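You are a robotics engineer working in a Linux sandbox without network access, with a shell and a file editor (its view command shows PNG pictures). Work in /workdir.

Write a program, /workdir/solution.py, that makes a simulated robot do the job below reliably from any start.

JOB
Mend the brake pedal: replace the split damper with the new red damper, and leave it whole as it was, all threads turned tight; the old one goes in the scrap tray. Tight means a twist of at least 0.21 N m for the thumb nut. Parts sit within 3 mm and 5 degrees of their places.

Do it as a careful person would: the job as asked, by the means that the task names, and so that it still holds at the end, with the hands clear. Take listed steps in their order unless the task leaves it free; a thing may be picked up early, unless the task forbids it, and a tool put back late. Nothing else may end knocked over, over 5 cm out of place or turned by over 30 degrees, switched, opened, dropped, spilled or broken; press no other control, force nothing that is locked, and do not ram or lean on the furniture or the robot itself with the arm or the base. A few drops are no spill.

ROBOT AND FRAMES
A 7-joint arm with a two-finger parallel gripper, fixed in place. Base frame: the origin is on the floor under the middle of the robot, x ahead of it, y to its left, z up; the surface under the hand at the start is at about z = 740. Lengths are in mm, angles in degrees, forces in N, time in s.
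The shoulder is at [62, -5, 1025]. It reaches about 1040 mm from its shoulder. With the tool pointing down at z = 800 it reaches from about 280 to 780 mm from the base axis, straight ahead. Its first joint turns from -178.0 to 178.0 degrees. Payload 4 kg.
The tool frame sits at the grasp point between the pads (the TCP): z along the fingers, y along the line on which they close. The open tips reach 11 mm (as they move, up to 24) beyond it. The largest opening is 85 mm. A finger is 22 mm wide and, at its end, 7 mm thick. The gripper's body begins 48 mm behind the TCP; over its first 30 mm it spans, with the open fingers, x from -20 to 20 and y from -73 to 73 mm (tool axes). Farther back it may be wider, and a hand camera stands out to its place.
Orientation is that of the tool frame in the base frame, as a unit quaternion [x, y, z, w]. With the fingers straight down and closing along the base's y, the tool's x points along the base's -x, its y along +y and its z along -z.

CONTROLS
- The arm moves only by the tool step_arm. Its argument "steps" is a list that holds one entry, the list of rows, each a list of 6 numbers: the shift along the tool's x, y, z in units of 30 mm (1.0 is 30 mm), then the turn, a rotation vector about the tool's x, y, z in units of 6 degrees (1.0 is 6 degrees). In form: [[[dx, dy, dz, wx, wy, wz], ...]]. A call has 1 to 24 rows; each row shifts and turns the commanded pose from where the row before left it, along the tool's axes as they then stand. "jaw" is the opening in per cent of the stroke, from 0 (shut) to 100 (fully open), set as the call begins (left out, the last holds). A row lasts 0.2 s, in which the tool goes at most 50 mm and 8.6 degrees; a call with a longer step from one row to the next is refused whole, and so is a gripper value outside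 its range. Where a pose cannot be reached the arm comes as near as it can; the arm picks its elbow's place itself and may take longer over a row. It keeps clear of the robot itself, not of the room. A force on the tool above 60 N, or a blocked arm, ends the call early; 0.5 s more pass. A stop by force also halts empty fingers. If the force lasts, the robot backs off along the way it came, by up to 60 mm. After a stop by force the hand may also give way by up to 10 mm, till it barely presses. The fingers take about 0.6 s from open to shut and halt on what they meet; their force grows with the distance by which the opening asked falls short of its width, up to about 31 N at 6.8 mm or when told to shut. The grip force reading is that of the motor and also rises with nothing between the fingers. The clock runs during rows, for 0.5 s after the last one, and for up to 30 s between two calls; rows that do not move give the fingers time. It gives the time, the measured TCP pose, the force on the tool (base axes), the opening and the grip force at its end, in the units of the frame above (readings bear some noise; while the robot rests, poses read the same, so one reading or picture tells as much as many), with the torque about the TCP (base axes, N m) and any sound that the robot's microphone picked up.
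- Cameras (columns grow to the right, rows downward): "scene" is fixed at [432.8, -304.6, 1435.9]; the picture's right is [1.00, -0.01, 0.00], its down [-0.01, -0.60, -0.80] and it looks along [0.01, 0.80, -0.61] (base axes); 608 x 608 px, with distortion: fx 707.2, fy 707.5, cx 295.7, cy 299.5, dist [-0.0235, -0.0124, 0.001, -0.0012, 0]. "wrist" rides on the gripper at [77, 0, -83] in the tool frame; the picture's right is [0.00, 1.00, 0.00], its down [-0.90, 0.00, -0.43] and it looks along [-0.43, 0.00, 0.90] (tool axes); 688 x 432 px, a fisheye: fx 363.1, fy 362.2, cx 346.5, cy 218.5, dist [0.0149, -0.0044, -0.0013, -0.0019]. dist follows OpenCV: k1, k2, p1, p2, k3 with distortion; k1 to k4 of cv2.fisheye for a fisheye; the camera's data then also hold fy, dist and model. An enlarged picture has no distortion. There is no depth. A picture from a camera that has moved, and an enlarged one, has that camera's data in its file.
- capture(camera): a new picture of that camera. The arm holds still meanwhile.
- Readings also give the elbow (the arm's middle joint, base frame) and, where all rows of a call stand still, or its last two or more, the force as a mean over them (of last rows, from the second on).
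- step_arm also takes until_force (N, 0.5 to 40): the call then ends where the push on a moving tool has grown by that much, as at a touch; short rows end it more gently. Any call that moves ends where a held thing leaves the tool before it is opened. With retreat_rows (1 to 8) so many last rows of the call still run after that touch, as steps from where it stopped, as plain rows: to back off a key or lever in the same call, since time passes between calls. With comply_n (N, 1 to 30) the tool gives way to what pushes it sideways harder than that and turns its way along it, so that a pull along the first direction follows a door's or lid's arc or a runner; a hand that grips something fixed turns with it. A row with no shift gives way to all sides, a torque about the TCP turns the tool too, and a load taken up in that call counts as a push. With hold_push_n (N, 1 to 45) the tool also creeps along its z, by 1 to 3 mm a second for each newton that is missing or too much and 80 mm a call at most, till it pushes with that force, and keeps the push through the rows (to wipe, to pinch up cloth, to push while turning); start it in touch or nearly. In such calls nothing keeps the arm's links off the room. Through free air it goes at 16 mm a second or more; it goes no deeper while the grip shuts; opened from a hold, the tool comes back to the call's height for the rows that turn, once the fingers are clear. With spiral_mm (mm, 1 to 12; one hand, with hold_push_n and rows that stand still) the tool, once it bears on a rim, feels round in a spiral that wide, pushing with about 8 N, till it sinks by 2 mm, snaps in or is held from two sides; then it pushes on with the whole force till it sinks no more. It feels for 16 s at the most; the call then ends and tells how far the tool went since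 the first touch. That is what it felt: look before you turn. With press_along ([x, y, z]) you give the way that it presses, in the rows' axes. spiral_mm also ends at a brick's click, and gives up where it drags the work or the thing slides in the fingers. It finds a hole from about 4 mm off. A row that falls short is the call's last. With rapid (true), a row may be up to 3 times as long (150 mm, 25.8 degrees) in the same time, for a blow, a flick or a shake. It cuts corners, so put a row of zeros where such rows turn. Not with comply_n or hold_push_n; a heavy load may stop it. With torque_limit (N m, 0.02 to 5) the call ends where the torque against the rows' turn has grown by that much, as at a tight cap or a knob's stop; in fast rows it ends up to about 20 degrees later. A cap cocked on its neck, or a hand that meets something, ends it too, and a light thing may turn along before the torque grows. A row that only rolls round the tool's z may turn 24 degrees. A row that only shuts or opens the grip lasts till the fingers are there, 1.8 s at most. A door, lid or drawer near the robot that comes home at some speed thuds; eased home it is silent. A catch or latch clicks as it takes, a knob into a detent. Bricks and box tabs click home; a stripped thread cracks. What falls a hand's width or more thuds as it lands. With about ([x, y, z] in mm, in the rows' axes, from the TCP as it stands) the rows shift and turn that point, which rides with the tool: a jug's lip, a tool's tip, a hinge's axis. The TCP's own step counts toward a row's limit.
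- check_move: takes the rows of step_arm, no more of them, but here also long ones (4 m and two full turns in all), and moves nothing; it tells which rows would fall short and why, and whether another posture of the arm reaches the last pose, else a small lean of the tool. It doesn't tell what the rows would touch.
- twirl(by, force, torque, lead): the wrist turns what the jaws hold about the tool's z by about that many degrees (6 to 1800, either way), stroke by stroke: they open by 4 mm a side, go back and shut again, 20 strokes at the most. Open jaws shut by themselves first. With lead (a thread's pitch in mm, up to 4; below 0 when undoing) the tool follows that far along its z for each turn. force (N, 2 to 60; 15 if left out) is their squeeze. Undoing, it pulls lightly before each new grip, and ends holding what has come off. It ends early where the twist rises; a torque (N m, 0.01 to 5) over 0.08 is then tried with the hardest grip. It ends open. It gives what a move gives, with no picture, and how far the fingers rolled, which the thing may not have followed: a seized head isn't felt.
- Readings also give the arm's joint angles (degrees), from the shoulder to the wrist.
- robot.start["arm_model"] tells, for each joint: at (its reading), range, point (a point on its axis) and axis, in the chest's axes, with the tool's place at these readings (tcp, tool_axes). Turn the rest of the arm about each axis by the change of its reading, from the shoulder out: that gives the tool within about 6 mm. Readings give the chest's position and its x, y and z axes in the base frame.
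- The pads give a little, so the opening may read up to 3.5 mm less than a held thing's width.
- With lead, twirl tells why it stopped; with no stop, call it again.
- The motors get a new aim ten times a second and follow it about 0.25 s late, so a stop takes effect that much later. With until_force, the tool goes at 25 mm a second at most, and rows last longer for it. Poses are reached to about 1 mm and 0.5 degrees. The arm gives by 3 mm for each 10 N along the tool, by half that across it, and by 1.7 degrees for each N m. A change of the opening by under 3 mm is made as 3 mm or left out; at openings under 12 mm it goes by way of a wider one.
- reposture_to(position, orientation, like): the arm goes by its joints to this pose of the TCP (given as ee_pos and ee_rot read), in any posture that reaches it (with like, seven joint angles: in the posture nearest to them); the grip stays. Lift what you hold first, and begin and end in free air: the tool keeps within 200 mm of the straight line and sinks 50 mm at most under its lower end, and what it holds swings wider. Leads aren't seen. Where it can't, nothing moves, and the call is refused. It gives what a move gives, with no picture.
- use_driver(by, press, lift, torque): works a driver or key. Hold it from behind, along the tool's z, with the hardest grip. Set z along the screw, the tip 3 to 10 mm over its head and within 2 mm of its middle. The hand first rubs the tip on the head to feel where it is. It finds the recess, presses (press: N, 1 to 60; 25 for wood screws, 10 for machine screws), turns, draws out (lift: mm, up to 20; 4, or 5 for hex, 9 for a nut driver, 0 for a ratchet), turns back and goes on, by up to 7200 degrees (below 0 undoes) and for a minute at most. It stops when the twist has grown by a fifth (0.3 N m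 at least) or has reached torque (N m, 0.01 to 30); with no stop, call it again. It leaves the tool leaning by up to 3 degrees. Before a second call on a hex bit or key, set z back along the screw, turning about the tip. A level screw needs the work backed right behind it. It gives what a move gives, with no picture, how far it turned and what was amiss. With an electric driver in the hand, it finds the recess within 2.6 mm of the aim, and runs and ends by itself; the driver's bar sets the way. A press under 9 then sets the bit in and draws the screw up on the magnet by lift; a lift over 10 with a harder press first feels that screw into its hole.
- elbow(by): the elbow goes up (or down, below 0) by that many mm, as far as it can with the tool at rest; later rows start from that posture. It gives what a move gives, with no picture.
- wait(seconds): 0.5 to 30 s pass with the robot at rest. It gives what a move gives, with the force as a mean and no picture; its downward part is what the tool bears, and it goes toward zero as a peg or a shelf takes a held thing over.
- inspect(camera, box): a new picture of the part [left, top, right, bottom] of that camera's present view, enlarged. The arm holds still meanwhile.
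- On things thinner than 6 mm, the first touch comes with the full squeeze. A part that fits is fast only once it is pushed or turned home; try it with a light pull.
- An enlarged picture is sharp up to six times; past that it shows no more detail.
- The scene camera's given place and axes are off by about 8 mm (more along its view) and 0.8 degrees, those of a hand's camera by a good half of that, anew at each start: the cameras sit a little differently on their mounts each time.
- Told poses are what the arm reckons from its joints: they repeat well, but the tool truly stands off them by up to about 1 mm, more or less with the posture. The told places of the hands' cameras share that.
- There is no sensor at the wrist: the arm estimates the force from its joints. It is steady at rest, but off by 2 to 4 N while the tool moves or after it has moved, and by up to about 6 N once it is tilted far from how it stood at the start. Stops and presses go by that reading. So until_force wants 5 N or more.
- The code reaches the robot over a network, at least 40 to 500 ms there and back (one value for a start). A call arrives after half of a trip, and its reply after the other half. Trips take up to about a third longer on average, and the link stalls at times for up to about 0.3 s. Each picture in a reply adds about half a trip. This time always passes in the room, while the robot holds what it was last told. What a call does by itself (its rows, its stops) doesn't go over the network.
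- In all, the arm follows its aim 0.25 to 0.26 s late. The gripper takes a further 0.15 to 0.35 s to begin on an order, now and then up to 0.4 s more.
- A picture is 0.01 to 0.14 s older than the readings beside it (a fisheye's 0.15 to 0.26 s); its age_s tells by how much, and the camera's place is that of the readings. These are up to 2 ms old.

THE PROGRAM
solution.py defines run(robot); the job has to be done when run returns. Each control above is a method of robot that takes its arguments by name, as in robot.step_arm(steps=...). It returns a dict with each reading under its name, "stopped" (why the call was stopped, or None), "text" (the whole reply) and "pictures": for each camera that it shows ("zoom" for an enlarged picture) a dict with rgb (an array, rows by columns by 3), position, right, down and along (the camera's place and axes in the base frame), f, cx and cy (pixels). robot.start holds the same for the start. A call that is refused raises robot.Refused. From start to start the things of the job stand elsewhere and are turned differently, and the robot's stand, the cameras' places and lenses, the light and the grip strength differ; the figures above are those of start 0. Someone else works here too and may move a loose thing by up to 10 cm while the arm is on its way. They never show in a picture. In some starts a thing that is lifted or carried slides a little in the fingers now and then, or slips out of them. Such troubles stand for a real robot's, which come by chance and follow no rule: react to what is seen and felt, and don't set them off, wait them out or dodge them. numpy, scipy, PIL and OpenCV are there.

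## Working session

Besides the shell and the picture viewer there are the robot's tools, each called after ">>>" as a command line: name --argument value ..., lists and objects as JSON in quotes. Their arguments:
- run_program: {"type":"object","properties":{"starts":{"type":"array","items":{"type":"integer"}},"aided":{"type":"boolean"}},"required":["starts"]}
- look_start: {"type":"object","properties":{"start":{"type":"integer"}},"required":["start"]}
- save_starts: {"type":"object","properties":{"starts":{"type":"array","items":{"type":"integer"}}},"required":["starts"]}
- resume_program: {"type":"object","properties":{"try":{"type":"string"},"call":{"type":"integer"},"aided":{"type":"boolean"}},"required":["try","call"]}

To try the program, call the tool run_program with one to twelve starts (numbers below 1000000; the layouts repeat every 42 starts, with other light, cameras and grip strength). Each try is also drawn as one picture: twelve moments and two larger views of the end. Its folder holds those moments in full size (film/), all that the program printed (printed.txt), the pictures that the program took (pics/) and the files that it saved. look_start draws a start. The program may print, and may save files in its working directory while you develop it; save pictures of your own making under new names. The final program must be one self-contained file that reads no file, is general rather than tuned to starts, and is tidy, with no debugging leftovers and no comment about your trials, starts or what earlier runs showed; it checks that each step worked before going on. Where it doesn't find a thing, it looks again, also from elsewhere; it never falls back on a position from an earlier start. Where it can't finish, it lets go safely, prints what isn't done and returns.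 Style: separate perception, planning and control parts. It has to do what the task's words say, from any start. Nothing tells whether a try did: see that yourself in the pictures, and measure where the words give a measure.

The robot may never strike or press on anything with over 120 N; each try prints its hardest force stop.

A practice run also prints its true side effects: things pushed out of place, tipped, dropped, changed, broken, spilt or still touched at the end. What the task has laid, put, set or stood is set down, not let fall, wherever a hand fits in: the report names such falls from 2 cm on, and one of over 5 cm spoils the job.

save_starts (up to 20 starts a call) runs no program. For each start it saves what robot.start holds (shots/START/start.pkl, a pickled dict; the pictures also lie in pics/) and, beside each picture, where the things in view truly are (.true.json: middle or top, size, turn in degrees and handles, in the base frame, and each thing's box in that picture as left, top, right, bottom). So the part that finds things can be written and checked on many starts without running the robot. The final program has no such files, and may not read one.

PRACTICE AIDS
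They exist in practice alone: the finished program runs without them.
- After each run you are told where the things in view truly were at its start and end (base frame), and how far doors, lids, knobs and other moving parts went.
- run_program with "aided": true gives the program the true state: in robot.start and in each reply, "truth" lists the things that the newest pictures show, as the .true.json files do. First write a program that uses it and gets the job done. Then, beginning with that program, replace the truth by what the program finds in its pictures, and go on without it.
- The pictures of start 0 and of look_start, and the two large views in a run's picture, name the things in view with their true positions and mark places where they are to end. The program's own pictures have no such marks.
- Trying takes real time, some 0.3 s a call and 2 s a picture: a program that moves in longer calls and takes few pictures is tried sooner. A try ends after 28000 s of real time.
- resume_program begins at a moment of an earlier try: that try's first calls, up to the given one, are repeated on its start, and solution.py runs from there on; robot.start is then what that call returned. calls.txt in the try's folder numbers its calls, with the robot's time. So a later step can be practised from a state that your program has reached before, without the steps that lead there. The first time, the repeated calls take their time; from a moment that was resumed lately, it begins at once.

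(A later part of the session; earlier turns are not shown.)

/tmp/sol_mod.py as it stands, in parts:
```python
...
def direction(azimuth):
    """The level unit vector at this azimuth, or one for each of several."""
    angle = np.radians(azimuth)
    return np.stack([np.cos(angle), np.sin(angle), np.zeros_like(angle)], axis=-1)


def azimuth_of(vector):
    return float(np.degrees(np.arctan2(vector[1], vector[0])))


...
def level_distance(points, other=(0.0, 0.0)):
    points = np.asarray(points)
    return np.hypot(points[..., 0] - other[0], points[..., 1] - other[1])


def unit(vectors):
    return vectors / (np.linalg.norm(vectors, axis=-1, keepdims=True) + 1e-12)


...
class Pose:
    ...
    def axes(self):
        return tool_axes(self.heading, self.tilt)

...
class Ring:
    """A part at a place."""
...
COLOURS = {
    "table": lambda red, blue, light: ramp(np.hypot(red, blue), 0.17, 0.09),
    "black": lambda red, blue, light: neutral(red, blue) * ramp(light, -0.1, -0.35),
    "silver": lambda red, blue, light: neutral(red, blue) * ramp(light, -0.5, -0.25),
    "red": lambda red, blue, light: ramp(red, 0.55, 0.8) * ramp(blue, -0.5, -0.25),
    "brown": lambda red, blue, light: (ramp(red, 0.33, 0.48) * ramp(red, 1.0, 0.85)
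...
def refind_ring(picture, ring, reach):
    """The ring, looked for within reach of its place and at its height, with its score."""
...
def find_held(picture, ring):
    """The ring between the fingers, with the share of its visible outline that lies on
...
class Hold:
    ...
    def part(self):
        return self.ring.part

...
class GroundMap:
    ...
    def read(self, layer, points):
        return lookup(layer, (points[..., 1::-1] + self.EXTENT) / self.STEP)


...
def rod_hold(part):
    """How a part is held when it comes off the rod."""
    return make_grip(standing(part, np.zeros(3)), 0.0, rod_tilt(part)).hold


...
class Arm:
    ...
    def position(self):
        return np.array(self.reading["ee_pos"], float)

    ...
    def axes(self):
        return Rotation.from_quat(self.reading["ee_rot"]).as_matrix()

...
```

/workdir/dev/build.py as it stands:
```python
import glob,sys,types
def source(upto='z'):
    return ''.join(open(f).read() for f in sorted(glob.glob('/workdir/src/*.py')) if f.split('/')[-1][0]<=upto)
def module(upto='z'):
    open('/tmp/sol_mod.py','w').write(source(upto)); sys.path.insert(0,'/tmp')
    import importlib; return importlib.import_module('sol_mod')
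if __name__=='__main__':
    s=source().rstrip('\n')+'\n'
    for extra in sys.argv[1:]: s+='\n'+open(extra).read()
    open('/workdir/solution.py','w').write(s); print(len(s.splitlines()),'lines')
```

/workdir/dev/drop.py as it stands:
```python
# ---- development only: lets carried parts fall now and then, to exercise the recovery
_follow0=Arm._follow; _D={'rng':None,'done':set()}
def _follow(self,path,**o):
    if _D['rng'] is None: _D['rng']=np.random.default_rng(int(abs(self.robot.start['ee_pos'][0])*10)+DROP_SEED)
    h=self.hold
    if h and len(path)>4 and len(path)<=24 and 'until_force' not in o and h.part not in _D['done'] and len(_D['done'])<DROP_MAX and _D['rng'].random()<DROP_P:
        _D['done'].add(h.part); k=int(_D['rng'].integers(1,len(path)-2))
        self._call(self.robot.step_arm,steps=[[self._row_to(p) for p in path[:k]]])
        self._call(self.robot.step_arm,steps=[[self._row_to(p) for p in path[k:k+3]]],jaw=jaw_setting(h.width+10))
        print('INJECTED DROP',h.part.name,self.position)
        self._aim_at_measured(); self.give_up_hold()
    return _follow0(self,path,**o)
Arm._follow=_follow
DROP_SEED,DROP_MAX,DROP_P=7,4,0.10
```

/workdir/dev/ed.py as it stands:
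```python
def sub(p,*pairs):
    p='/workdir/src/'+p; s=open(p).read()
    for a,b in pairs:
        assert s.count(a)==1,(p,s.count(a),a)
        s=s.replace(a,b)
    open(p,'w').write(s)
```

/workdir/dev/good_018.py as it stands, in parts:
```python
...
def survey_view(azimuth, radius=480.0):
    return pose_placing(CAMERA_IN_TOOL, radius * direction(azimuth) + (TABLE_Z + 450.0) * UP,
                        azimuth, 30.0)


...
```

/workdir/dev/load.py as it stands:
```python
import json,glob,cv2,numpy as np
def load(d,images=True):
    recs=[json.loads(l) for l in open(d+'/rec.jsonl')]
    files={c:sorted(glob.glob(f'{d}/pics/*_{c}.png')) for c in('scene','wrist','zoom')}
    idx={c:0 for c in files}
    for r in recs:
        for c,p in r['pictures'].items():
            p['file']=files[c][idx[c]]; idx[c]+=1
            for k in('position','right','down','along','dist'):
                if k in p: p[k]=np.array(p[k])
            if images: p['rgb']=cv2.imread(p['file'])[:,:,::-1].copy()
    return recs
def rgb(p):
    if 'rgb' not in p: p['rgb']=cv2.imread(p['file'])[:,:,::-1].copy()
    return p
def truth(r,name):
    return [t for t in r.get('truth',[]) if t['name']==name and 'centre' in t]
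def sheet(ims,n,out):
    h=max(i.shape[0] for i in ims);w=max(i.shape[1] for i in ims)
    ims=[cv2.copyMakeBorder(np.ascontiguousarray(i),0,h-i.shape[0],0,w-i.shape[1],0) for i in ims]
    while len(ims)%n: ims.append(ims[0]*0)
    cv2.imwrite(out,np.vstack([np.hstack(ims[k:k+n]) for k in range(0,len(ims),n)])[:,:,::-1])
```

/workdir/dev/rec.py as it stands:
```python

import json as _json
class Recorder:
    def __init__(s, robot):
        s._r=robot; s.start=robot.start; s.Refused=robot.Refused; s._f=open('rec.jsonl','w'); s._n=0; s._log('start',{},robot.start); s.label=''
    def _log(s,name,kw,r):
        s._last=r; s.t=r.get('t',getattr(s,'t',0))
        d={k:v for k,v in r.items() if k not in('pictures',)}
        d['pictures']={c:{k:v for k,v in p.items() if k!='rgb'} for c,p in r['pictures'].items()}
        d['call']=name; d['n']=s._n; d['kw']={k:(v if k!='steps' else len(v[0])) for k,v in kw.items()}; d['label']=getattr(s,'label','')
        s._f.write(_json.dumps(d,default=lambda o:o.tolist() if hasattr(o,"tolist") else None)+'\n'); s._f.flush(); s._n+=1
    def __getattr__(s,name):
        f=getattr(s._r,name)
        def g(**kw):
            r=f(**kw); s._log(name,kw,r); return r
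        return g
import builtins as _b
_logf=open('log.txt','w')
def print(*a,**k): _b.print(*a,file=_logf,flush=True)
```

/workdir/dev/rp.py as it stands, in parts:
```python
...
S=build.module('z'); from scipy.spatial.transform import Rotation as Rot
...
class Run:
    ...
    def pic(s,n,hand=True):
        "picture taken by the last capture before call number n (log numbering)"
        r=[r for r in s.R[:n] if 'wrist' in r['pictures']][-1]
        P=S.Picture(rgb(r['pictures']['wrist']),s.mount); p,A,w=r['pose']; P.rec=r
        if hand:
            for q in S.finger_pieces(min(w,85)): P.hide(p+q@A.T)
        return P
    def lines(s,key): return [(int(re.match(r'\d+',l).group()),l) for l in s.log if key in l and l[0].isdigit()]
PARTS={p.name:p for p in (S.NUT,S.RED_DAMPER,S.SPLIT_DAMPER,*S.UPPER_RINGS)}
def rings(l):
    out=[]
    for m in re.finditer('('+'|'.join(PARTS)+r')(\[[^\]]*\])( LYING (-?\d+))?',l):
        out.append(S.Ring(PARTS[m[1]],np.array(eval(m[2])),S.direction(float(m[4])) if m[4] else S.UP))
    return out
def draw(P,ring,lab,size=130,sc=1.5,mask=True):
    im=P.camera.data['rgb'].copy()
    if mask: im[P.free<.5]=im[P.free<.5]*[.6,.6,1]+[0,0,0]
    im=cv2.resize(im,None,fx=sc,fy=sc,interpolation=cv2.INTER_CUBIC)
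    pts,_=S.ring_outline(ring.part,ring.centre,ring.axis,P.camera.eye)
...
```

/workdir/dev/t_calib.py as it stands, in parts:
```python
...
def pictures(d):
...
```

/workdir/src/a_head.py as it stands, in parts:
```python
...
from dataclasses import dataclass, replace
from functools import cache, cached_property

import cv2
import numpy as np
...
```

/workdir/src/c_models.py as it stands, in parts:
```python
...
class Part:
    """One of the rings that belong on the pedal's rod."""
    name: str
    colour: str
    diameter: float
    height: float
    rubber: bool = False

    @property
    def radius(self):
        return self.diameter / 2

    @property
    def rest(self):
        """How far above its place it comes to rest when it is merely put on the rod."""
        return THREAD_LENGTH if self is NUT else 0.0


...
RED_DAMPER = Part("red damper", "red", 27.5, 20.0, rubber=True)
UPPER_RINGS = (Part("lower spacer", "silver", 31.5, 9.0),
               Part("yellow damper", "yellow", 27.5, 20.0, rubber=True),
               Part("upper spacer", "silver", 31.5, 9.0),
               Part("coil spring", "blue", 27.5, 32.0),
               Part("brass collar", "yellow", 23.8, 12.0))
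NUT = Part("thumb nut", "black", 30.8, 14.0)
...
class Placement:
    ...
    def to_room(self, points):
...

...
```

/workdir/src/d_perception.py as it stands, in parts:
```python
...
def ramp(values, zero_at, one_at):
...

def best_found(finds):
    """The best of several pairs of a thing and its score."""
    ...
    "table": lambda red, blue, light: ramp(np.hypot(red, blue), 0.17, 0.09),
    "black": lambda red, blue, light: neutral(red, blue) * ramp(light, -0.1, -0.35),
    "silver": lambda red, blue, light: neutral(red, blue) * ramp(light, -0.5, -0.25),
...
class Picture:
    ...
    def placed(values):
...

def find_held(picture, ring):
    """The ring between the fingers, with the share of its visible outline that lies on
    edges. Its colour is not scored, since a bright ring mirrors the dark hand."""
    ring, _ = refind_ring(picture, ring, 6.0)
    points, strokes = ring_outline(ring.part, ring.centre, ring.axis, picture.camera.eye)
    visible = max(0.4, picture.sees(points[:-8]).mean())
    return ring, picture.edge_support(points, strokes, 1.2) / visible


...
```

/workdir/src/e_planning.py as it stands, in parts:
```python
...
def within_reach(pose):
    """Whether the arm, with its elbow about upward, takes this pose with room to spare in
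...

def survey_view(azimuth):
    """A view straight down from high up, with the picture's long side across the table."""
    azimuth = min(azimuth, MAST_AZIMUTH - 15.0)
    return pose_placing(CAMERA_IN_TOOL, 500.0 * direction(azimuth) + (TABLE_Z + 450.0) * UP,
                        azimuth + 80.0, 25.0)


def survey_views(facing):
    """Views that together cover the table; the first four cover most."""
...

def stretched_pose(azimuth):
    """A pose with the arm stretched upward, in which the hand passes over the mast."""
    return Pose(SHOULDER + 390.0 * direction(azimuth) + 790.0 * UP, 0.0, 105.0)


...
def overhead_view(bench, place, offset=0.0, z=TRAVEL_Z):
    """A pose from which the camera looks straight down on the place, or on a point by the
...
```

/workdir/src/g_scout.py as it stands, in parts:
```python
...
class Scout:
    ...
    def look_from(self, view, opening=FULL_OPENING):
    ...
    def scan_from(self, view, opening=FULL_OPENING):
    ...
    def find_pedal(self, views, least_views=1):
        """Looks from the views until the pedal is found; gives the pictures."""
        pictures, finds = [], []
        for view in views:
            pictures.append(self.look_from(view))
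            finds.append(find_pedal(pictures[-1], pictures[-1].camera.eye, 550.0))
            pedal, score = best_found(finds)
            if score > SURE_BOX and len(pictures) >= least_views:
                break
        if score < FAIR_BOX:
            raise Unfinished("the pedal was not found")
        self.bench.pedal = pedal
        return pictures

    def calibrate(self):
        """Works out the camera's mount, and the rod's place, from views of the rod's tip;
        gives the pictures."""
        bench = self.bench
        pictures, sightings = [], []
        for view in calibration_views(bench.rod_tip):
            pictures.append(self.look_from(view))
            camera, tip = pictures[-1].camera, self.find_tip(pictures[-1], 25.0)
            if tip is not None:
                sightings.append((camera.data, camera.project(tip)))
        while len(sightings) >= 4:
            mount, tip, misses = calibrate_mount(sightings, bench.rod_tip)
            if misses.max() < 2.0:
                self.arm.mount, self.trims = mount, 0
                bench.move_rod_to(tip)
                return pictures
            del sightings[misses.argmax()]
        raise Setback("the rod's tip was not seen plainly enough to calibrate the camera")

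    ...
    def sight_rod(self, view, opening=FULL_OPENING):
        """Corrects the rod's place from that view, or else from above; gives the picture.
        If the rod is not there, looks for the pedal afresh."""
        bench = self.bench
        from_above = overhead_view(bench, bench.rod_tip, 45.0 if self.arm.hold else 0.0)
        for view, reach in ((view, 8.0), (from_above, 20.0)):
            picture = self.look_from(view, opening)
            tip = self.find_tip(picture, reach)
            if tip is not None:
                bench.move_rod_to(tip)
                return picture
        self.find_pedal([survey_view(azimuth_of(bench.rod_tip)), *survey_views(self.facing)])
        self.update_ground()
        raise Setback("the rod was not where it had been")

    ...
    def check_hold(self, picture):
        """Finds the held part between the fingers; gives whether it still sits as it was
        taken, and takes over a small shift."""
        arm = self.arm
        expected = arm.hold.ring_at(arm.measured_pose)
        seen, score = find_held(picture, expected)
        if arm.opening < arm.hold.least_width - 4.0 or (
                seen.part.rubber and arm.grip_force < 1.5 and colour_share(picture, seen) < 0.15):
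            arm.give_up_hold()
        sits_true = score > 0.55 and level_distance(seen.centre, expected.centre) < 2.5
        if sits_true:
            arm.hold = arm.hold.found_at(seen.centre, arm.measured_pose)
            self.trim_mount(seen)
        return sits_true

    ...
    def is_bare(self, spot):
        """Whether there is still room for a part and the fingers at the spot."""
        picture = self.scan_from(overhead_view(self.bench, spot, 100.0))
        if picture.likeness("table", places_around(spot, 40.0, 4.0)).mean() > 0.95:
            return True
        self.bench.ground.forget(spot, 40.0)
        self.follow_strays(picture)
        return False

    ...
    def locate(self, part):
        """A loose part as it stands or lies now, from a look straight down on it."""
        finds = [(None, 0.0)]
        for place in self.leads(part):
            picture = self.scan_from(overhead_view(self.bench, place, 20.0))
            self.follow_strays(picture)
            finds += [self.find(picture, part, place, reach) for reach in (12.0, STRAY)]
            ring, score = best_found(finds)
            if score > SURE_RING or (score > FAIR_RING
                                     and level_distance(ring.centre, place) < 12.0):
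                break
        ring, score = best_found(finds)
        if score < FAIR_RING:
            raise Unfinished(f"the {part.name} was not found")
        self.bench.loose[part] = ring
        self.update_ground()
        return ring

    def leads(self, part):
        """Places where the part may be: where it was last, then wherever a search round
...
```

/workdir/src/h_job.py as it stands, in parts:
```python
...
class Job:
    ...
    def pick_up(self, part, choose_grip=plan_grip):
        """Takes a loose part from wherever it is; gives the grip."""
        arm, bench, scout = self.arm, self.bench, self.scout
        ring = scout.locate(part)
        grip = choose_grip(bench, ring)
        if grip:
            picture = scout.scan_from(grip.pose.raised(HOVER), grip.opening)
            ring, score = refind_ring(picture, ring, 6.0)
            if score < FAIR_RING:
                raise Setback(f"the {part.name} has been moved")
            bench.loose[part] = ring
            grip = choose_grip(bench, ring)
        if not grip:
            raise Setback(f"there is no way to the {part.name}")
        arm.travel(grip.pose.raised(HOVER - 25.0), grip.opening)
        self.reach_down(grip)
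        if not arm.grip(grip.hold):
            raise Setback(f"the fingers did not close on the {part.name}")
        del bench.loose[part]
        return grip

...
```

View /tmp/m1.png

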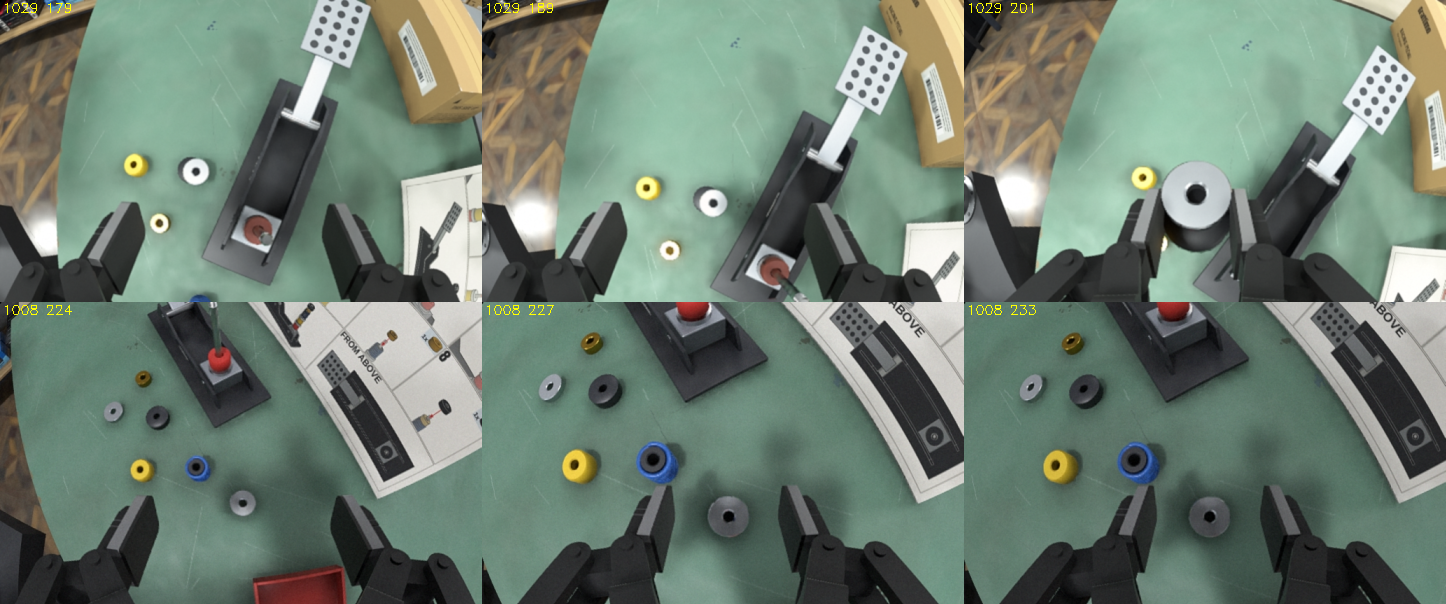

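```bash
cd /workdir && cat > dev/margins.py <<'EOF'
import glob,re,sys,collections,numpy as np
pats=sys.argv[1:]
D=[d for p in pats for d in sorted(glob.glob('runs/%s_*'%p))]
loc=collections.defaultdict(list); held=collections.defaultdict(list); tray=[]; tips=collections.Counter(); cal=[]; bare=collections.Counter()
for d in D:
    try: L=open(d+'/log.txt').read().splitlines()
    except OSError: continue
    tag=d[5:].replace('_start','/')
    for i,l in enumerate(L):
        m=re.match(r'(\d+) +find (.*?), \[(.*?)\], 12.00 -> \((.*), ([\d.]+)\)',l)
        if m and m[4]!='None' and 'LYING' not in m[4]:
            m2=re.search(r'130.00 -> \((.*), ([\d.]+)\)',L[i+1])
            if m2 and m2[1][:len(m[2])+4]==m[4][:len(m[2])+4]: loc[m[2].split()[-1] if 'spacer' in m[2] else m[2]].append((float(m[5]),tag+':'+m[1]))
        m=re.match(r'(\d+) +find_held +-> \((.*?)\[.*, ([\d.]+)\)',l)
        if m and 'thread' in ''.join([x for x in L[:i] if '> thread' in x or '> set_down' in x][-1:]): held[m[2].split()[-1] if 'spacer' in m[2] else m[2]].append((float(m[3]),tag+':'+m[1]))
        if 'find_rod_tip' in l: tips['None' in l]+=1; tips[tag]+='None' in l
        if 'is_bare' in l: bare[l.split()[-1]]+=1
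        m=re.match(r'(\d+) +find_tray +-> \(.*, ([\d.]+)\)',l)
        if m and any('locate_tray' in x for x in L[max(0,i-3):i]): tray.append((float(m[2]),tag+':'+m[1]))
def show(name,v): v=sorted(v); print(name,len(v),'med %.2f'%v[len(v)//2][0],' '.join('%.2f(%s)'%x for x in v[:5]))
for k,v in loc.items(): show('locate '+k,v)
for k,v in held.items(): show('held '+k,v)
show('tray',tray); print('tips None',tips[True],'of',tips[True]+tips[False],[(k,n) for k,n in tips.items() if isinstance(k,str) and n>1]); print(bare)
EOF
python dev/margins.py 030 031 032 041 044
```

```text
locate red damper 107 med 0.79 0.73(044/1032:235) 0.73(044/1032:43) 0.75(041/987798:191) 0.75(041/987798:43) 0.76(031/27:207)
locate thumb nut 124 med 0.63 0.36(031/27:359) 0.36(031/27:75) 0.54(041/930350:342) 0.55(030/19:340) 0.57(031/12:62)
locate brass collar 102 med 0.74 0.72(041/153602:85) 0.73(030/12:81) 0.73(031/12:83) 0.73(031/27:333) 0.73(031/27:98)
locate coil spring 97 med 0.72 0.67(041/153602:290) 0.68(041/309790:311) 0.68(041/617332:102) 0.68(041/987798:301) 0.69(031/12:293)
locate spacer 214 med 0.82 0.55(044/1015:275) 0.56(044/1015:277) 0.65(031/32:288) 0.66(041/987798:127) 0.72(030/9:133)
locate yellow damper 100 med 0.82 0.70(044/1029:160) 0.74(030/14:154) 0.75(044/1011:138) 0.78(044/1011:299) 0.79(041/202357:236)
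locate split damper 102 med 0.59 0.54(031/34:190) 0.54(044/1015:870) 0.55(030/1:184) 0.55(031/32:194) 0.55(031/32:404)
held red damper 91 med 0.80 0.71(032/40:207) 0.72(041/492512:226) 0.72(041/617332:227) 0.73(041/309790:225) 0.74(030/19:209)
held spacer 98 med 0.73 0.57(041/492512:297) 0.59(041/492512:321) 0.65(030/19:279) 0.65(030/8:275) 0.65(044/1015:292)
held yellow damper 87 med 0.80 0.70(031/39:247) 0.71(041/930350:254) 0.73(030/19:254) 0.74(041/617332:272) 0.75(031/12:250)
held coil spring 44 med 0.74 0.65(031/12:304) 0.66(031/27:319) 0.67(041/617332:322) 0.67(041/930350:306) 0.68(031/26:301)
held brass collar 44 med 0.80 0.76(030/19:328) 0.76(041/930350:330) 0.77(031/12:328) 0.77(031/27:344) 0.77(031/39:321)
held thumb nut 50 med 0.74 0.67(031/26:349) 0.67(031/32:371) 0.67(044/1015:837) 0.68(041/930350:354) 0.70(041/202357:345)
tray 159 med 1.00 0.95(030/6:170) 0.95(030/6:187) 0.95(030/6:207) 0.95(030/6:225) 0.95(030/6:41)
tips None 99 of 1507 [('030/1', 2), ('030/14', 2), ('030/18', 2), ('030/19', 2), ('030/21', 2), ('030/22', 2), ('030/4', 2), ('030/6', 2), ('030/7', 2), ('030/8', 2), ('030/9', 2), ('031/12', 2), ('031/23', 2), ('031/26', 2), ('031/27', 2), ('031/28', 4), ('031/32', 2), ('031/33', 2), ('031/34', 2), ('031/35', 2), ('031/36', 2), ('031/39', 2), ('032/1', 4), ('032/2', 4), ('032/40', 2), ('032/41', 2), ('041/153602', 2), ('041/202357', 2), ('041/282317', 2), ('041/292763', 2), ('041/309790', 2), ('041/397191', 2), ('041/492512', 2), ('041/617332', 2), ('041/70033', 2), ('041/925840', 2), ('041/930350', 2), ('041/987798', 2), ('044/1001', 2), ('044/1004', 2), ('044/1008', 2), ('044/1011', 2), ('044/1015', 2), ('044/1022', 2), ('044/1025', 2), ('044/1032', 2)]
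Counter({'True': 325, 'False': 15})
```

```bash
cd /workdir && for r in 044_start1011 044_start1015 041_start492512; do echo == $r; grep -B8 "has shifted" runs/$r/log.txt | grep "find_held\|grip  ->\|has shifted\|> pick_up" | cut -c1-150; done; cat > /tmp/v.py <<'EOF'
import sys; sys.path.insert(0,'/workdir/dev')
from rp import *
ims=[]
for d in ('044_start1011','044_start1015','041_start492512'):
    R=Run(d)
    for i,l in enumerate(R.log):
        if 'has shifted' in l:
            fl=[x for x in R.log[:i] if 'find_held' in x][-1]; n=int(re.match(r'\d+',fl)[0]); ring=rings(fl)[0]; P=R.pic(n)
            g=[x for x in R.log[:i] if '> pick_up' in x][-1]
            ims.append(draw(P,ring,'%s %d'%(d[-6:],n),150,1.9,False))
R=Run('031_start27'); l=[l for n,l in R.lines('find thumb nut') if n==359][0]; ims.append(draw(R.pic(359),rings(l.split('->')[1])[0],'nut',150,1.9,False))
while len(ims)%3: ims.append(ims[0]*0)
cv2.imwrite('/tmp/m1.png',np.vstack([np.hstack(ims[k:k+3]) for k in range(0,len(ims),3)])[...,::-1])
EOF
python /tmp/v.py
```

```text
== 044_start1011
249   grip  -> True | pos [238.3, 486.6, 766.5] w 30.3 gf 36.1 F [0, -2, 0] q [20, 62, -44, 104, -5, 20, 91]
253    find_held  -> (lower spacer[244.8, 646.9, 928.4], 0.73) 
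Trying again: the lower spacer has shifted in the fingers.
== 044_start1015
247   grip  -> True | pos [136.8, 491.7, 766.8] w 30.5 gf 39.4 F [2, 1, 4] q [37, 55, -31, 108, -40, 23, 124]
252    find_held  -> (lower spacer[289.0, 481.7, 928.3], 0.73) 
Trying again: the lower spacer has shifted in the fingers.
339   grip  -> True | pos [428.7, 505.9, 766.9] w 30.8 gf 39.5 F [2, 0, 2] q [27, 60, -16, 82, -41, 40, 113]
343    find_held  -> (lower spacer[288.8, 481.4, 928.8], 0.74) 
Trying again: the lower spacer has shifted in the fingers.
== 041_start492512
293   grip  -> True | pos [521.1, 236.3, 766.5] w 30.4 gf 41.5 F [-2, -2, 3] q [10, 52, 8, 104, -71, 50, 145]
297    find_held  -> (upper spacer[388.4, 314.2, 927.9], 0.57) 
Trying again: the upper spacer has shifted in the fingers.
317   grip  -> True | pos [522.1, 236.5, 767.5] w 30.4 gf 41.9 F [0, 0, 4] q [10, 52, 9, 104, -72, 50, 146]
321    find_held  -> (upper spacer[389.2, 314.2, 928.7], 0.59) 
Trying again: the upper spacer has shifted in the fingers.
```

View /tmp/m1.png

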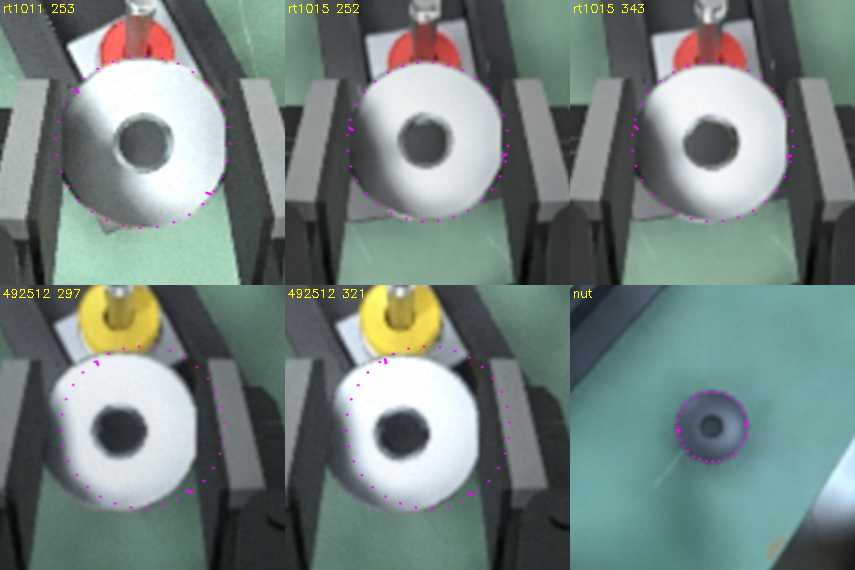

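```bash
cd /workdir && cat > dev/t_held.py <<'EOF'
from rp import *
import collections
from dataclasses import replace
import pickle
out=collections.defaultdict(list); cases=[]
for d in [d for p in sys.argv[1:] for d in sorted(glob.glob('runs/%s_*'%p))]:
    R=Run(d); ctx=''; trims=0; mount0=R.mount.copy()
    for i,l in enumerate(R.log):
        if '> thread' in l or '> set_down' in l: ctx=l
        if 'find_held' in l:
            n=int(re.match(r'\d+',l)[0]); ring=rings(l)[0]
            rec=[r for r in R.R[:n] if 'wrist' in r['pictures']][-1]; p,A,w=rec['pose']
            if 'thread' in ctx and ring.upright:
                h=S.rod_hold(ring.part); e=p+A@h.ring.centre; ah=S.unit(np.cross(S.UP,A[:,1])); dd=ring.centre-e
                out[ring.part.name.split()[-1] if 'spacer' in ring.part.name else ring.part.name].append((dd@ah,dd@A[:,1]))
                cases.append((d,n,ring.part.name,R.mount.copy(),e,ah,A[:,1],ring.centre))
            if 'trim_mount' in R.log[i+1]: trims+=1; R.mount[0]-=((ring.centre-p)@A[:,1])/(trims+1)
for k,v in out.items():
    v=np.array(v); print(k,len(v),'along mean %.2f sd %.2f min %.1f max %.1f'%(v[:,0].mean(),v[:,0].std(),v[:,0].min(),v[:,0].max()),'aside mean %.2f sd %.2f min %.1f max %.1f'%(v[:,1].mean(),v[:,1].std(),v[:,1].min(),v[:,1].max()))
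print(np.round(sorted(out['spacer'],key=lambda x:-np.hypot(*x))[:10],1).tolist())
pickle.dump(cases,open('/tmp/held.pkl','wb'))
EOF
python dev/t_held.py 030 031 041 044
```

```text
red damper 85 along mean 0.36 sd 0.56 min -1.0 max 1.8 aside mean -0.02 sd 0.42 min -1.3 max 0.9
spacer 94 along mean 0.78 sd 0.83 min -0.9 max 3.7 aside mean 0.07 sd 0.69 min -0.8 max 4.2
yellow damper 83 along mean 0.36 sd 0.48 min -0.8 max 1.6 aside mean -0.01 sd 0.32 min -0.6 max 1.1
coil spring 42 along mean 0.30 sd 0.48 min -0.8 max 1.6 aside mean 0.01 sd 0.42 min -0.7 max 0.9
brass collar 42 along mean 0.30 sd 0.41 min -0.7 max 1.1 aside mean 0.07 sd 0.27 min -0.5 max 0.7
thumb nut 45 along mean 0.12 sd 0.47 min -1.0 max 1.1 aside mean -0.07 sd 0.25 min -0.7 max 0.5
[[1.4, 4.2], [1.2, 4.2], [3.7, -0.4], [3.2, 0.0], [3.1, 0.2], [3.0, -0.0], [2.7, -0.5], [2.6, -0.5], [2.1, 0.1], [2.0, 0.4]]
```

```bash
cd /workdir && cat > /tmp/v.py <<'EOF'
import sys; sys.path.insert(0,'/workdir/dev')
from rp import *
import pickle
from dataclasses import replace
C=[c for c in pickle.load(open('/tmp/held.pkl','rb')) if 'spacer' in c[2]]
runs={}; rows=[]
for d,n,name,mount,e,ah,y,seen in C:
    R=runs.setdefault(d,None) or Run(d); runs[d]=R; R.mount=mount
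    g=[(m,l) for m,l in R.lines('grip  ->') if m<n][-1]; w=float(re.search(r' w ([\d.]+)',g[1])[1]); z=eval(re.search(r'pos (\[.*?\])',g[1])[1])[2]
    # hover picture and the ring as located from overhead
    f=[l for m,l in R.lines('find '+name) if m<g[0]][-1]; r0=rings(f.split('->')[1])
    if not r0 or not r0[0].upright: continue
    P=R.pic(g[0]); r1,s1=S.refind_ring(P,r0[0],6.0)
    hd=S.unit(np.cross(S.UP,P.rec['pose'][1][:,1]))
    rows.append(((seen-e)@ah,w,z,(r1.centre-r0[0].centre)@hd,s1,d[-6:],n))
rows.sort(reverse=True)
for r in rows[:10]+rows[40:46]+rows[-5:]: print('along %.1f w %.1f z %.1f hover-overhead %.1f hover score %.2f %s %d'%r)
a=np.array([r[:5] for r in rows]); print(np.corrcoef(a.T)[0].round(2)); print('hover scores',np.sort(a[:,4])[:12].round(2))
EOF
python /tmp/v.py
```

```text
along 3.7 w 30.3 z 766.5 hover-overhead -0.4 hover score 0.78 rt1011 253
along 3.2 w 30.5 z 766.8 hover-overhead 0.0 hover score 0.80 tart23 226
along 3.1 w 30.4 z 766.2 hover-overhead -1.2 hover score 0.73 start4 325
along 3.0 w 30.4 z 766.1 hover-overhead -0.9 hover score 0.80 start4 238
along 2.7 w 30.5 z 766.8 hover-overhead -0.7 hover score 0.72 rt1015 252
along 2.6 w 30.8 z 766.9 hover-overhead -0.3 hover score 0.75 rt1015 343
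along 2.1 w 30.4 z 767.0 hover-overhead -0.5 hover score 0.76 309790 246
along 2.0 w 30.9 z 766.5 hover-overhead -0.8 hover score 0.80 292763 231
along 2.0 w 30.7 z 766.6 hover-overhead 0.0 hover score 0.77 282317 285
along 1.8 w 31.2 z 766.8 hover-overhead -0.3 hover score 0.75 rt1032 336
along 0.8 w 32.1 z 766.6 hover-overhead -0.1 hover score 0.33 tart32 299
along 0.8 w 31.9 z 766.3 hover-overhead -0.3 hover score 0.67 925840 294
along 0.8 w 31.1 z 766.7 hover-overhead -0.7 hover score 0.68 202357 223
along 0.7 w 31.8 z 766.2 hover-overhead -0.7 hover score 0.78 tart28 282
along 0.7 w 31.5 z 766.7 hover-overhead -0.1 hover score 0.50 start7 225
along 0.7 w 31.6 z 766.2 hover-overhead -0.1 hover score 0.71 292763 280
along -0.5 w 31.6 z 766.5 hover-overhead -0.6 hover score 0.75 tart35 239
along -0.7 w 31.9 z 766.8 hover-overhead -1.3 hover score 0.60 start9 287
along -0.7 w 31.5 z 766.6 hover-overhead -0.4 hover score 0.77 t70033 226
along -0.8 w 32.0 z 766.3 hover-overhead -0.4 hover score 0.57 tart21 223
along -0.9 w 30.4 z 766.3 hover-overhead -0.4 hover score 0.42 start6 266
[ 1.   -0.32  0.23  0.05  0.21]
hover scores [0.31 0.31 0.33 0.42 0.42 0.42 0.46 0.49 0.5  0.5  0.52 0.54]
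```

```bash
cd /workdir && cat > /tmp/v.py <<'EOF'
import sys; sys.path.insert(0,'/workdir/dev')
from rp import *
import pickle, collections
from dataclasses import replace
S.COLOURS['any']=lambda r,b,l: 1-S.COLOURS['table'](r,b,l)
C=pickle.load(open('/tmp/held.pkl','rb'))
runs={}; H=collections.defaultdict(list); V=collections.defaultdict(list)
for d,n,name,mount,e,ah,y,seen in C[int(sys.argv[1])::2]:
    R=runs.get(d) or Run(d); runs[d]=R; R.mount=mount; part=PARTS[name]; key=name.split()[-1] if 'spacer' in name else name
    P=R.pic(n); r,s=S.find_held(P,S.Ring(replace(part,colour='any'),e,S.UP))
    H[key].append((S.level_distance(r.centre,seen),s,(r.centre-e)@y,d[-6:]+':%d'%n))
    g=[(m,l) for m,l in R.lines('grip  ->') if m<n][-1]
    f=[l for m,l in R.lines('find '+name) if m<g[0]][-1]; r0=rings(f.split('->')[1])
    if not r0 or not r0[0].upright: continue
    P=R.pic(g[0]); r1,s1=S.refind_ring(P,r0[0],6.0); r2,s2=S.refind_ring(P,replace(r0[0],part=replace(part,colour='any')),6.0)
    V[key].append((S.level_distance(r1.centre,r2.centre),s1,s2,S.level_distance(r0[0].centre,r1.centre),S.level_distance(r0[0].centre,r2.centre)))
for k,v in H.items(): print('held',k,len(v),['%.1f s%.2f y%.1f %s'%x for x in sorted(v)[-3:]],'min score %.2f'%min(x[1] for x in v))
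for k,v in V.items(): v=np.array(v); print('hover',k,'diff max %.1f'%v[:,0].max(),'min score own %.2f any %.2f'%(v[:,1].min(),v[:,2].min()),'from overhead own %.1f any %.1f'%(v[:,3].max(),v[:,4].max()))
EOF
(python /tmp/v.py 0 > /tmp/a.txt & python /tmp/v.py 1 > /tmp/b.txt; wait); cat /tmp/a.txt /tmp/b.txt
```

```text
held red damper 43 ['0.9 s0.76 y-1.2 rt1001:222', '1.2 s0.79 y-0.2 tart39:202', '1.2 s0.78 y-0.0 start6:244'] min score 0.74
held spacer 47 ['1.0 s0.65 y0.2 start6:317', '1.0 s0.69 y0.3 tart39:272', '3.8 s0.75 y0.5 492512:297'] min score 0.64
held yellow damper 41 ['0.4 s0.82 y-0.1 202357:248', '0.5 s0.72 y0.4 930350:254', '1.0 s0.75 y0.1 tart39:247'] min score 0.72
held coil spring 22 ['4.4 s0.61 y3.7 rt1008:406', '4.5 s0.60 y3.9 rt1015:734', '4.5 s0.63 y-4.3 start1:300'] min score 0.60
held thumb nut 23 ['0.1 s0.72 y-0.0 153602:352', '0.1 s0.70 y0.0 rt1004:440', '0.1 s0.70 y-0.1 309790:370'] min score 0.67
held brass collar 20 ['0.2 s0.78 y-0.3 rt1025:405', '0.2 s0.81 y0.2 tart22:333', '0.5 s0.81 y-0.4 397191:346'] min score 0.76
hover red damper diff max 0.0 min score own 0.75 any 0.75 from overhead own 1.5 any 1.5
hover spacer diff max 0.1 min score own 0.42 any 0.71 from overhead own 2.0 any 2.0
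hover yellow damper diff max 0.1 min score own 0.55 any 0.79 from overhead own 1.3 any 1.3
hover coil spring diff max 0.0 min score own 0.70 any 0.70 from overhead own 1.0 any 1.0
hover thumb nut diff max 0.2 min score own 0.45 any 0.50 from overhead own 1.4 any 1.4
hover brass collar diff max 0.0 min score own 0.72 any 0.72 from overhead own 1.0 any 1.0
held red damper 42 ['0.3 s0.73 y-0.8 617332:227', '0.5 s0.78 y-0.8 tart26:206', '1.1 s0.77 y0.1 309790:225'] min score 0.71
held yellow damper 42 ['0.4 s0.78 y0.1 tart19:258', '0.4 s0.77 y-0.5 rt1015:457', '1.3 s0.70 y-1.6 start1:248'] min score 0.70
held spacer 47 ['0.6 s0.71 y0.3 tart23:253', '0.8 s0.68 y0.4 397191:247', '4.6 s0.73 y-0.3 492512:321'] min score 0.67
held brass collar 22 ['0.1 s0.84 y0.5 rt1032:410', '0.1 s0.78 y0.7 153602:328', '0.2 s0.81 y0.6 rt1004:319'] min score 0.78
held coil spring 20 ['4.5 s0.62 y-3.6 tart35:326', '4.6 s0.61 y4.1 tart27:319', '5.3 s0.61 y-4.2 tart39:297'] min score 0.56
held thumb nut 22 ['0.1 s0.70 y0.0 202357:345', '0.1 s0.73 y0.4 492512:442', '0.1 s0.74 y0.2 start6:390'] min score 0.68
hover red damper diff max 0.0 min score own 0.75 any 0.75 from overhead own 1.5 any 1.5
hover yellow damper diff max 0.0 min score own 0.55 any 0.79 from overhead own 1.4 any 1.4
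hover spacer diff max 0.1 min score own 0.31 any 0.70 from overhead own 2.3 any 2.3
hover brass collar diff max 0.0 min score own 0.70 any 0.70 from overhead own 1.3 any 1.3
hover coil spring diff max 0.0 min score own 0.69 any 0.69 from overhead own 0.9 any 0.9
hover thumb nut diff max 0.2 min score own 0.49 any 0.48 from overhead own 2.2 any 2.2
```

```bash
cd /workdir && python - <<'EOF'
import sys; sys.path.insert(0,'dev')
from ed import sub
sub('a_head.py',('''from functools import cache, cached_property
''','''from functools import cache, cached_property
from itertools import cycle
'''))
sub('c_models.py',
('''    rubber: bool = False

''','''    rubber: bool = False
    shiny: bool = False

'''),
('''Part("lower spacer", "silver", 31.5, 9.0)''','''Part("lower spacer", "silver", 31.5, 9.0, shiny=True)'''),
('''Part("upper spacer", "silver", 31.5, 9.0)''','''Part("upper spacer", "silver", 31.5, 9.0, shiny=True)'''),
('''Part("brass collar", "yellow", 23.8, 12.0)''','''Part("brass collar", "yellow", 23.8, 12.0, shiny=True)'''))
sub('d_perception.py',
('''    "black": lambda''','''    "any": lambda red, blue, light: ramp(np.hypot(red, blue), 0.09, 0.17),
    "black": lambda'''),
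('''def find_held(picture, ring):
    """The ring between the fingers, with the share of its visible outline that lies on
    edges. Its colour is not scored, since a bright ring mirrors the dark hand."""
    ring, _ = refind_ring(picture, ring, 6.0)
''','''def refind_near_hand(picture, ring):
    """Like refind_ring; a shiny ring mirrors the hand there, and may show any colour."""
    part = replace(ring.part, colour="any") if ring.part.shiny else ring.part
    seen, score = refind_ring(picture, replace(ring, part=part), 6.0)
    return replace(seen, part=ring.part), score


def find_held(picture, ring):
    """The ring between the fingers, with the share of its visible outline that lies on edges."""
    ring, _ = refind_near_hand(picture, ring)
'''))
sub('e_planning.py',
('''def survey_view(azimuth):''','''def survey_view(azimuth, radius=500.0):'''),
('''CAMERA_IN_TOOL, 500.0 * direction(azimuth) +''','''CAMERA_IN_TOOL, radius * direction(azimuth) +'''),
('''def stretched_pose(azimuth):''','''def pedal_view(pedal):
    """A view that shows the whole of a pedal so placed."""
    middle = pedal.to_room([-120.0, 0.0, 0.0])
    return survey_view(azimuth_of(middle), np.clip(level_distance(middle), 500.0, 630.0))


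def stretched_pose(azimuth):'''))
sub('g_scout.py',
('''        pictures, finds = [], []
        for view in views:
            pictures.append(self.look_from(view))
''','''        pictures, finds = [], []
        for view in self.search_views(views, least_views, finds):
            pictures.append(self.look_from(view))
'''),
('''    def calibrate(self):
''','''    @staticmethod
    def search_views(views, least_views, finds):
        """The views, and between the later ones a view aimed at the best of the finds so
        far that has not had one, since a pedal that is partly hidden scores low."""
        yield from views[:least_views]
        examined = []
        for view in views[least_views:]:
            fresh = [(pedal, score) for pedal, score in finds if pedal and all(
                level_distance(pedal.origin, origin) > 80.0 for origin in examined)]
            if fresh:
                pedal, _ = best_found(fresh)
                examined.append(pedal.origin)
                yield pedal_view(pedal)
            yield view

    def calibrate(self):
'''),
('''        self.find_pedal([survey_view(azimuth_of(bench.rod_tip)), *survey_views(self.facing)])''',
 '''        self.find_pedal([pedal_view(bench.pedal), *survey_views(self.facing)])'''),
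('''        sits_true = score > 0.55 and level_distance(seen.centre, expected.centre) < 2.5
''','''        shift = seen.centre - expected.centre
        sits_true = (score > 0.55 and level_distance(shift) < 4.2
                     and abs(shift @ arm.axes[:, 1]) < 2.2)
'''),
('''overhead_view(self.bench, spot, 100.0)''','''overhead_view(self.bench, spot, 135.0)'''),
('''        """A loose part as it stands or lies now, from a look straight down on it."""
        finds = [(None, 0.0)]
        for place in self.leads(part):
            picture = self.scan_from(overhead_view(self.bench, place, 20.0))
''','''        """A loose part as it stands or lies now, from a look down on it. Every other look
        is a little aslant, in case a glint spoils the part's colour."""
        finds = [(None, 0.0)]
        for place, offset in zip(self.leads(part), cycle((20.0, 70.0))):
            picture = self.scan_from(overhead_view(self.bench, place, offset))
'''))
sub('h_job.py',('''            ring, score = refind_ring(picture, ring, 6.0)
''','''            ring, score = refind_near_hand(picture, ring)
'''))
EOF
python dev/build.py && python dev/lint.py && python - <<'EOF'
import sys; sys.path.insert(0,'/workdir/dev')
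import build, numpy as np
S=build.module('z')
for r in (500,560,630):
    print(r,[int(S.within_reach(S.survey_view(a,r))) for a in range(-60,130,10)], S.survey_view(40,r).position.round())
EOF
```

```text
1988 lines
1988 lines []
500 [1, 1, 1, 1, 1, 1, 1, 1, 1, 1, 1, 1, 1, 1, 1, 1, 1, 1, 1] [ 400.  291. 1082.]
560 [1, 1, 1, 1, 1, 1, 1, 1, 1, 1, 1, 1, 1, 1, 1, 1, 1, 1, 1] [ 446.  330. 1082.]
630 [1, 1, 1, 1, 1, 1, 1, 1, 1, 1, 1, 1, 1, 1, 1, 1, 1, 1, 1] [ 500.  375. 1082.]
```

View /workdir/runs/044_start1032/film.png

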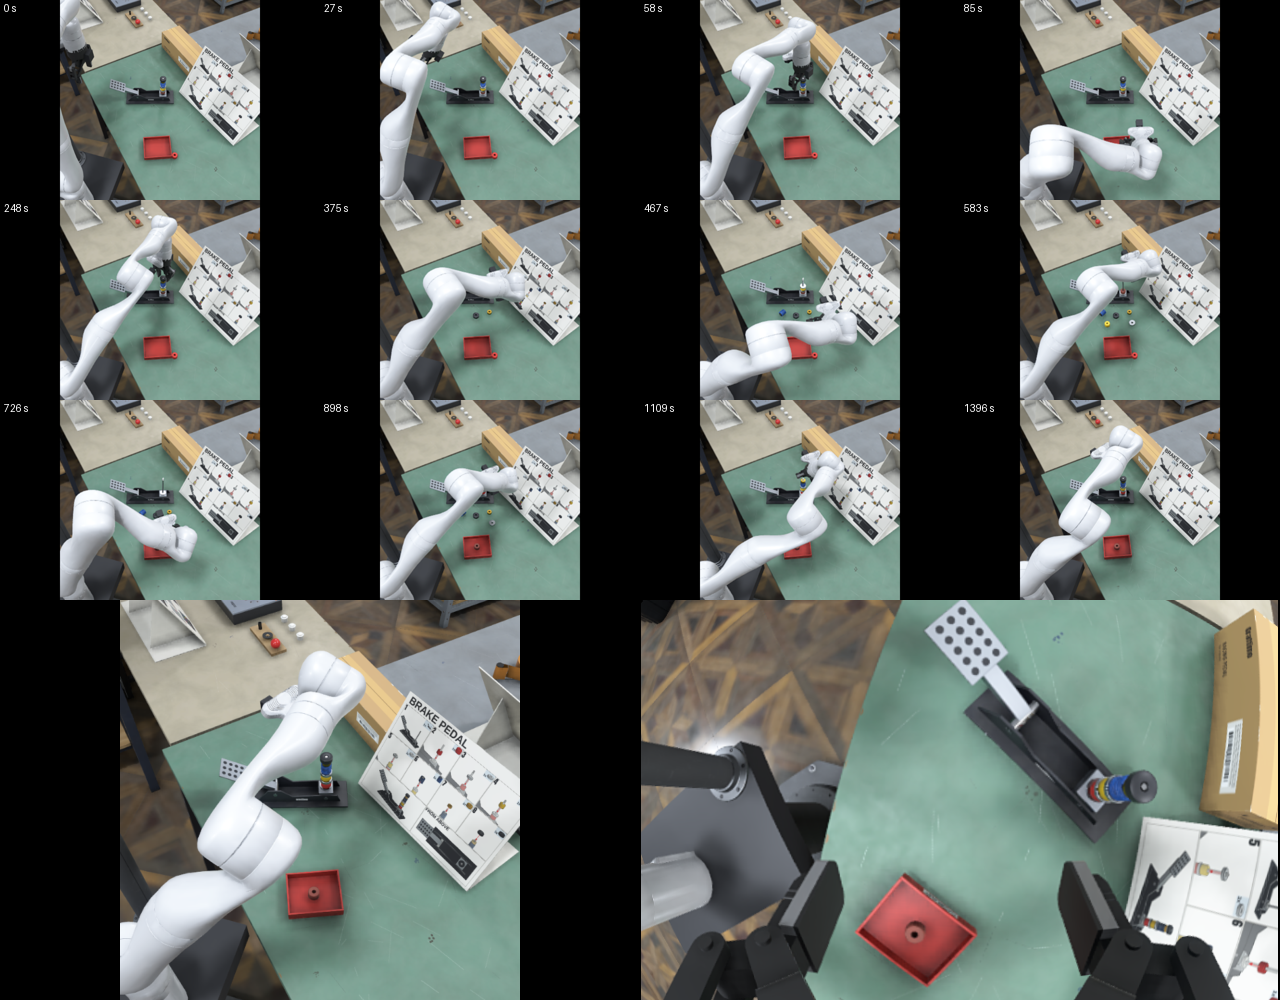

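```bash
cd /workdir && python - <<'EOF'
import json,glob
for d in sorted(glob.glob('runs/044_*')):
    R=[json.loads(l) for l in open(d+'/rec.jsonl')]
    R=[r for r in R if r['call']=='capture']
    e=[r['n'] for r in R if not r.get('truth')]
    print(d,len(R),'empty:',len(e),e[:3],e[-3:], [r['label'] for r in R if not r.get('truth')][:1])
EOF
grep "twirl" runs/044_start1032/log.txt | cut -c1-130
```

```text
runs/044_start1001 89 empty: 0 [] [] []
runs/044_start1004 94 empty: 6 [348, 351, 355] [381, 383, 386] ['sight_rod ']
runs/044_start1008 111 empty: 0 [] [] []
runs/044_start1011 88 empty: 0 [] [] []
runs/044_start1015 186 empty: 0 [] [] []
runs/044_start1018 9 empty: 0 [] [] []
runs/044_start1022 85 empty: 0 [] [] []
runs/044_start1025 93 empty: 3 [353, 355, 358] [353, 355, 358] ['locate coil spring']
runs/044_start1029 60 empty: 0 [] [] []
runs/044_start1032 95 empty: 43 [232, 234, 237] [460, 463, 465] ['locate split damper']
51   twirl -1080.00, 0.60 -> (830.00, ) | pos [240.4, 636.3, 917.1] w 47.6 gf 0.1 F [-1, 1, 1] q [65, 59, -33, 40, 29, 86, 158]
52   twirl -1080.00, 0.60 -> (720.00, ) | pos [240.8, 636.5, 919.8] w 46.8 gf 0.1 F [-2, -2, 0] q [64, 59, -35, 40, 30, 86, 158]
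53   twirl -1080.00, 0.60 -> (720.00, it has come off its thread and is still held) | pos [241.4, 636.5, 927.5] w 30.4 gf 29.9 F [
452  twirl 1080.00, 0.35 -> (940.00, ) | pos [240.8, 636.4, 916.3] w 47.6 gf 0.1 F [-3, 1, 1] q [79, 56, 15, 40, -12, 85, -155]
453  twirl 1080.00, 0.35 -> (720.00, ) | pos [241.0, 637.0, 914.5] w 47.6 gf 0.0 F [-2, 0, 0] q [79, 57, 17, 39, -14, 86, -155]
454  twirl 1080.00, 0.35 -> (529.00, the twist at the wrist rose to the torque asked for) | pos [240.3, 636.7, 913.5] w 47.6 gf 0.
455  twirl 1080.00, 0.35 -> (1.00, the twist at the wrist rose to the torque asked for) | pos [240.1, 637.2, 914.0] w 45.6 gf 0.1 
```

```bash
cd /workdir && sed -i 's/^DROP_SEED.*/DROP_SEED,DROP_MAX,DROP_P=7,3,0.10/' dev/drop.py && python dev/build.py dev/rec.py dev/wrap.py dev/drop.py
```

```text
2073 lines
```

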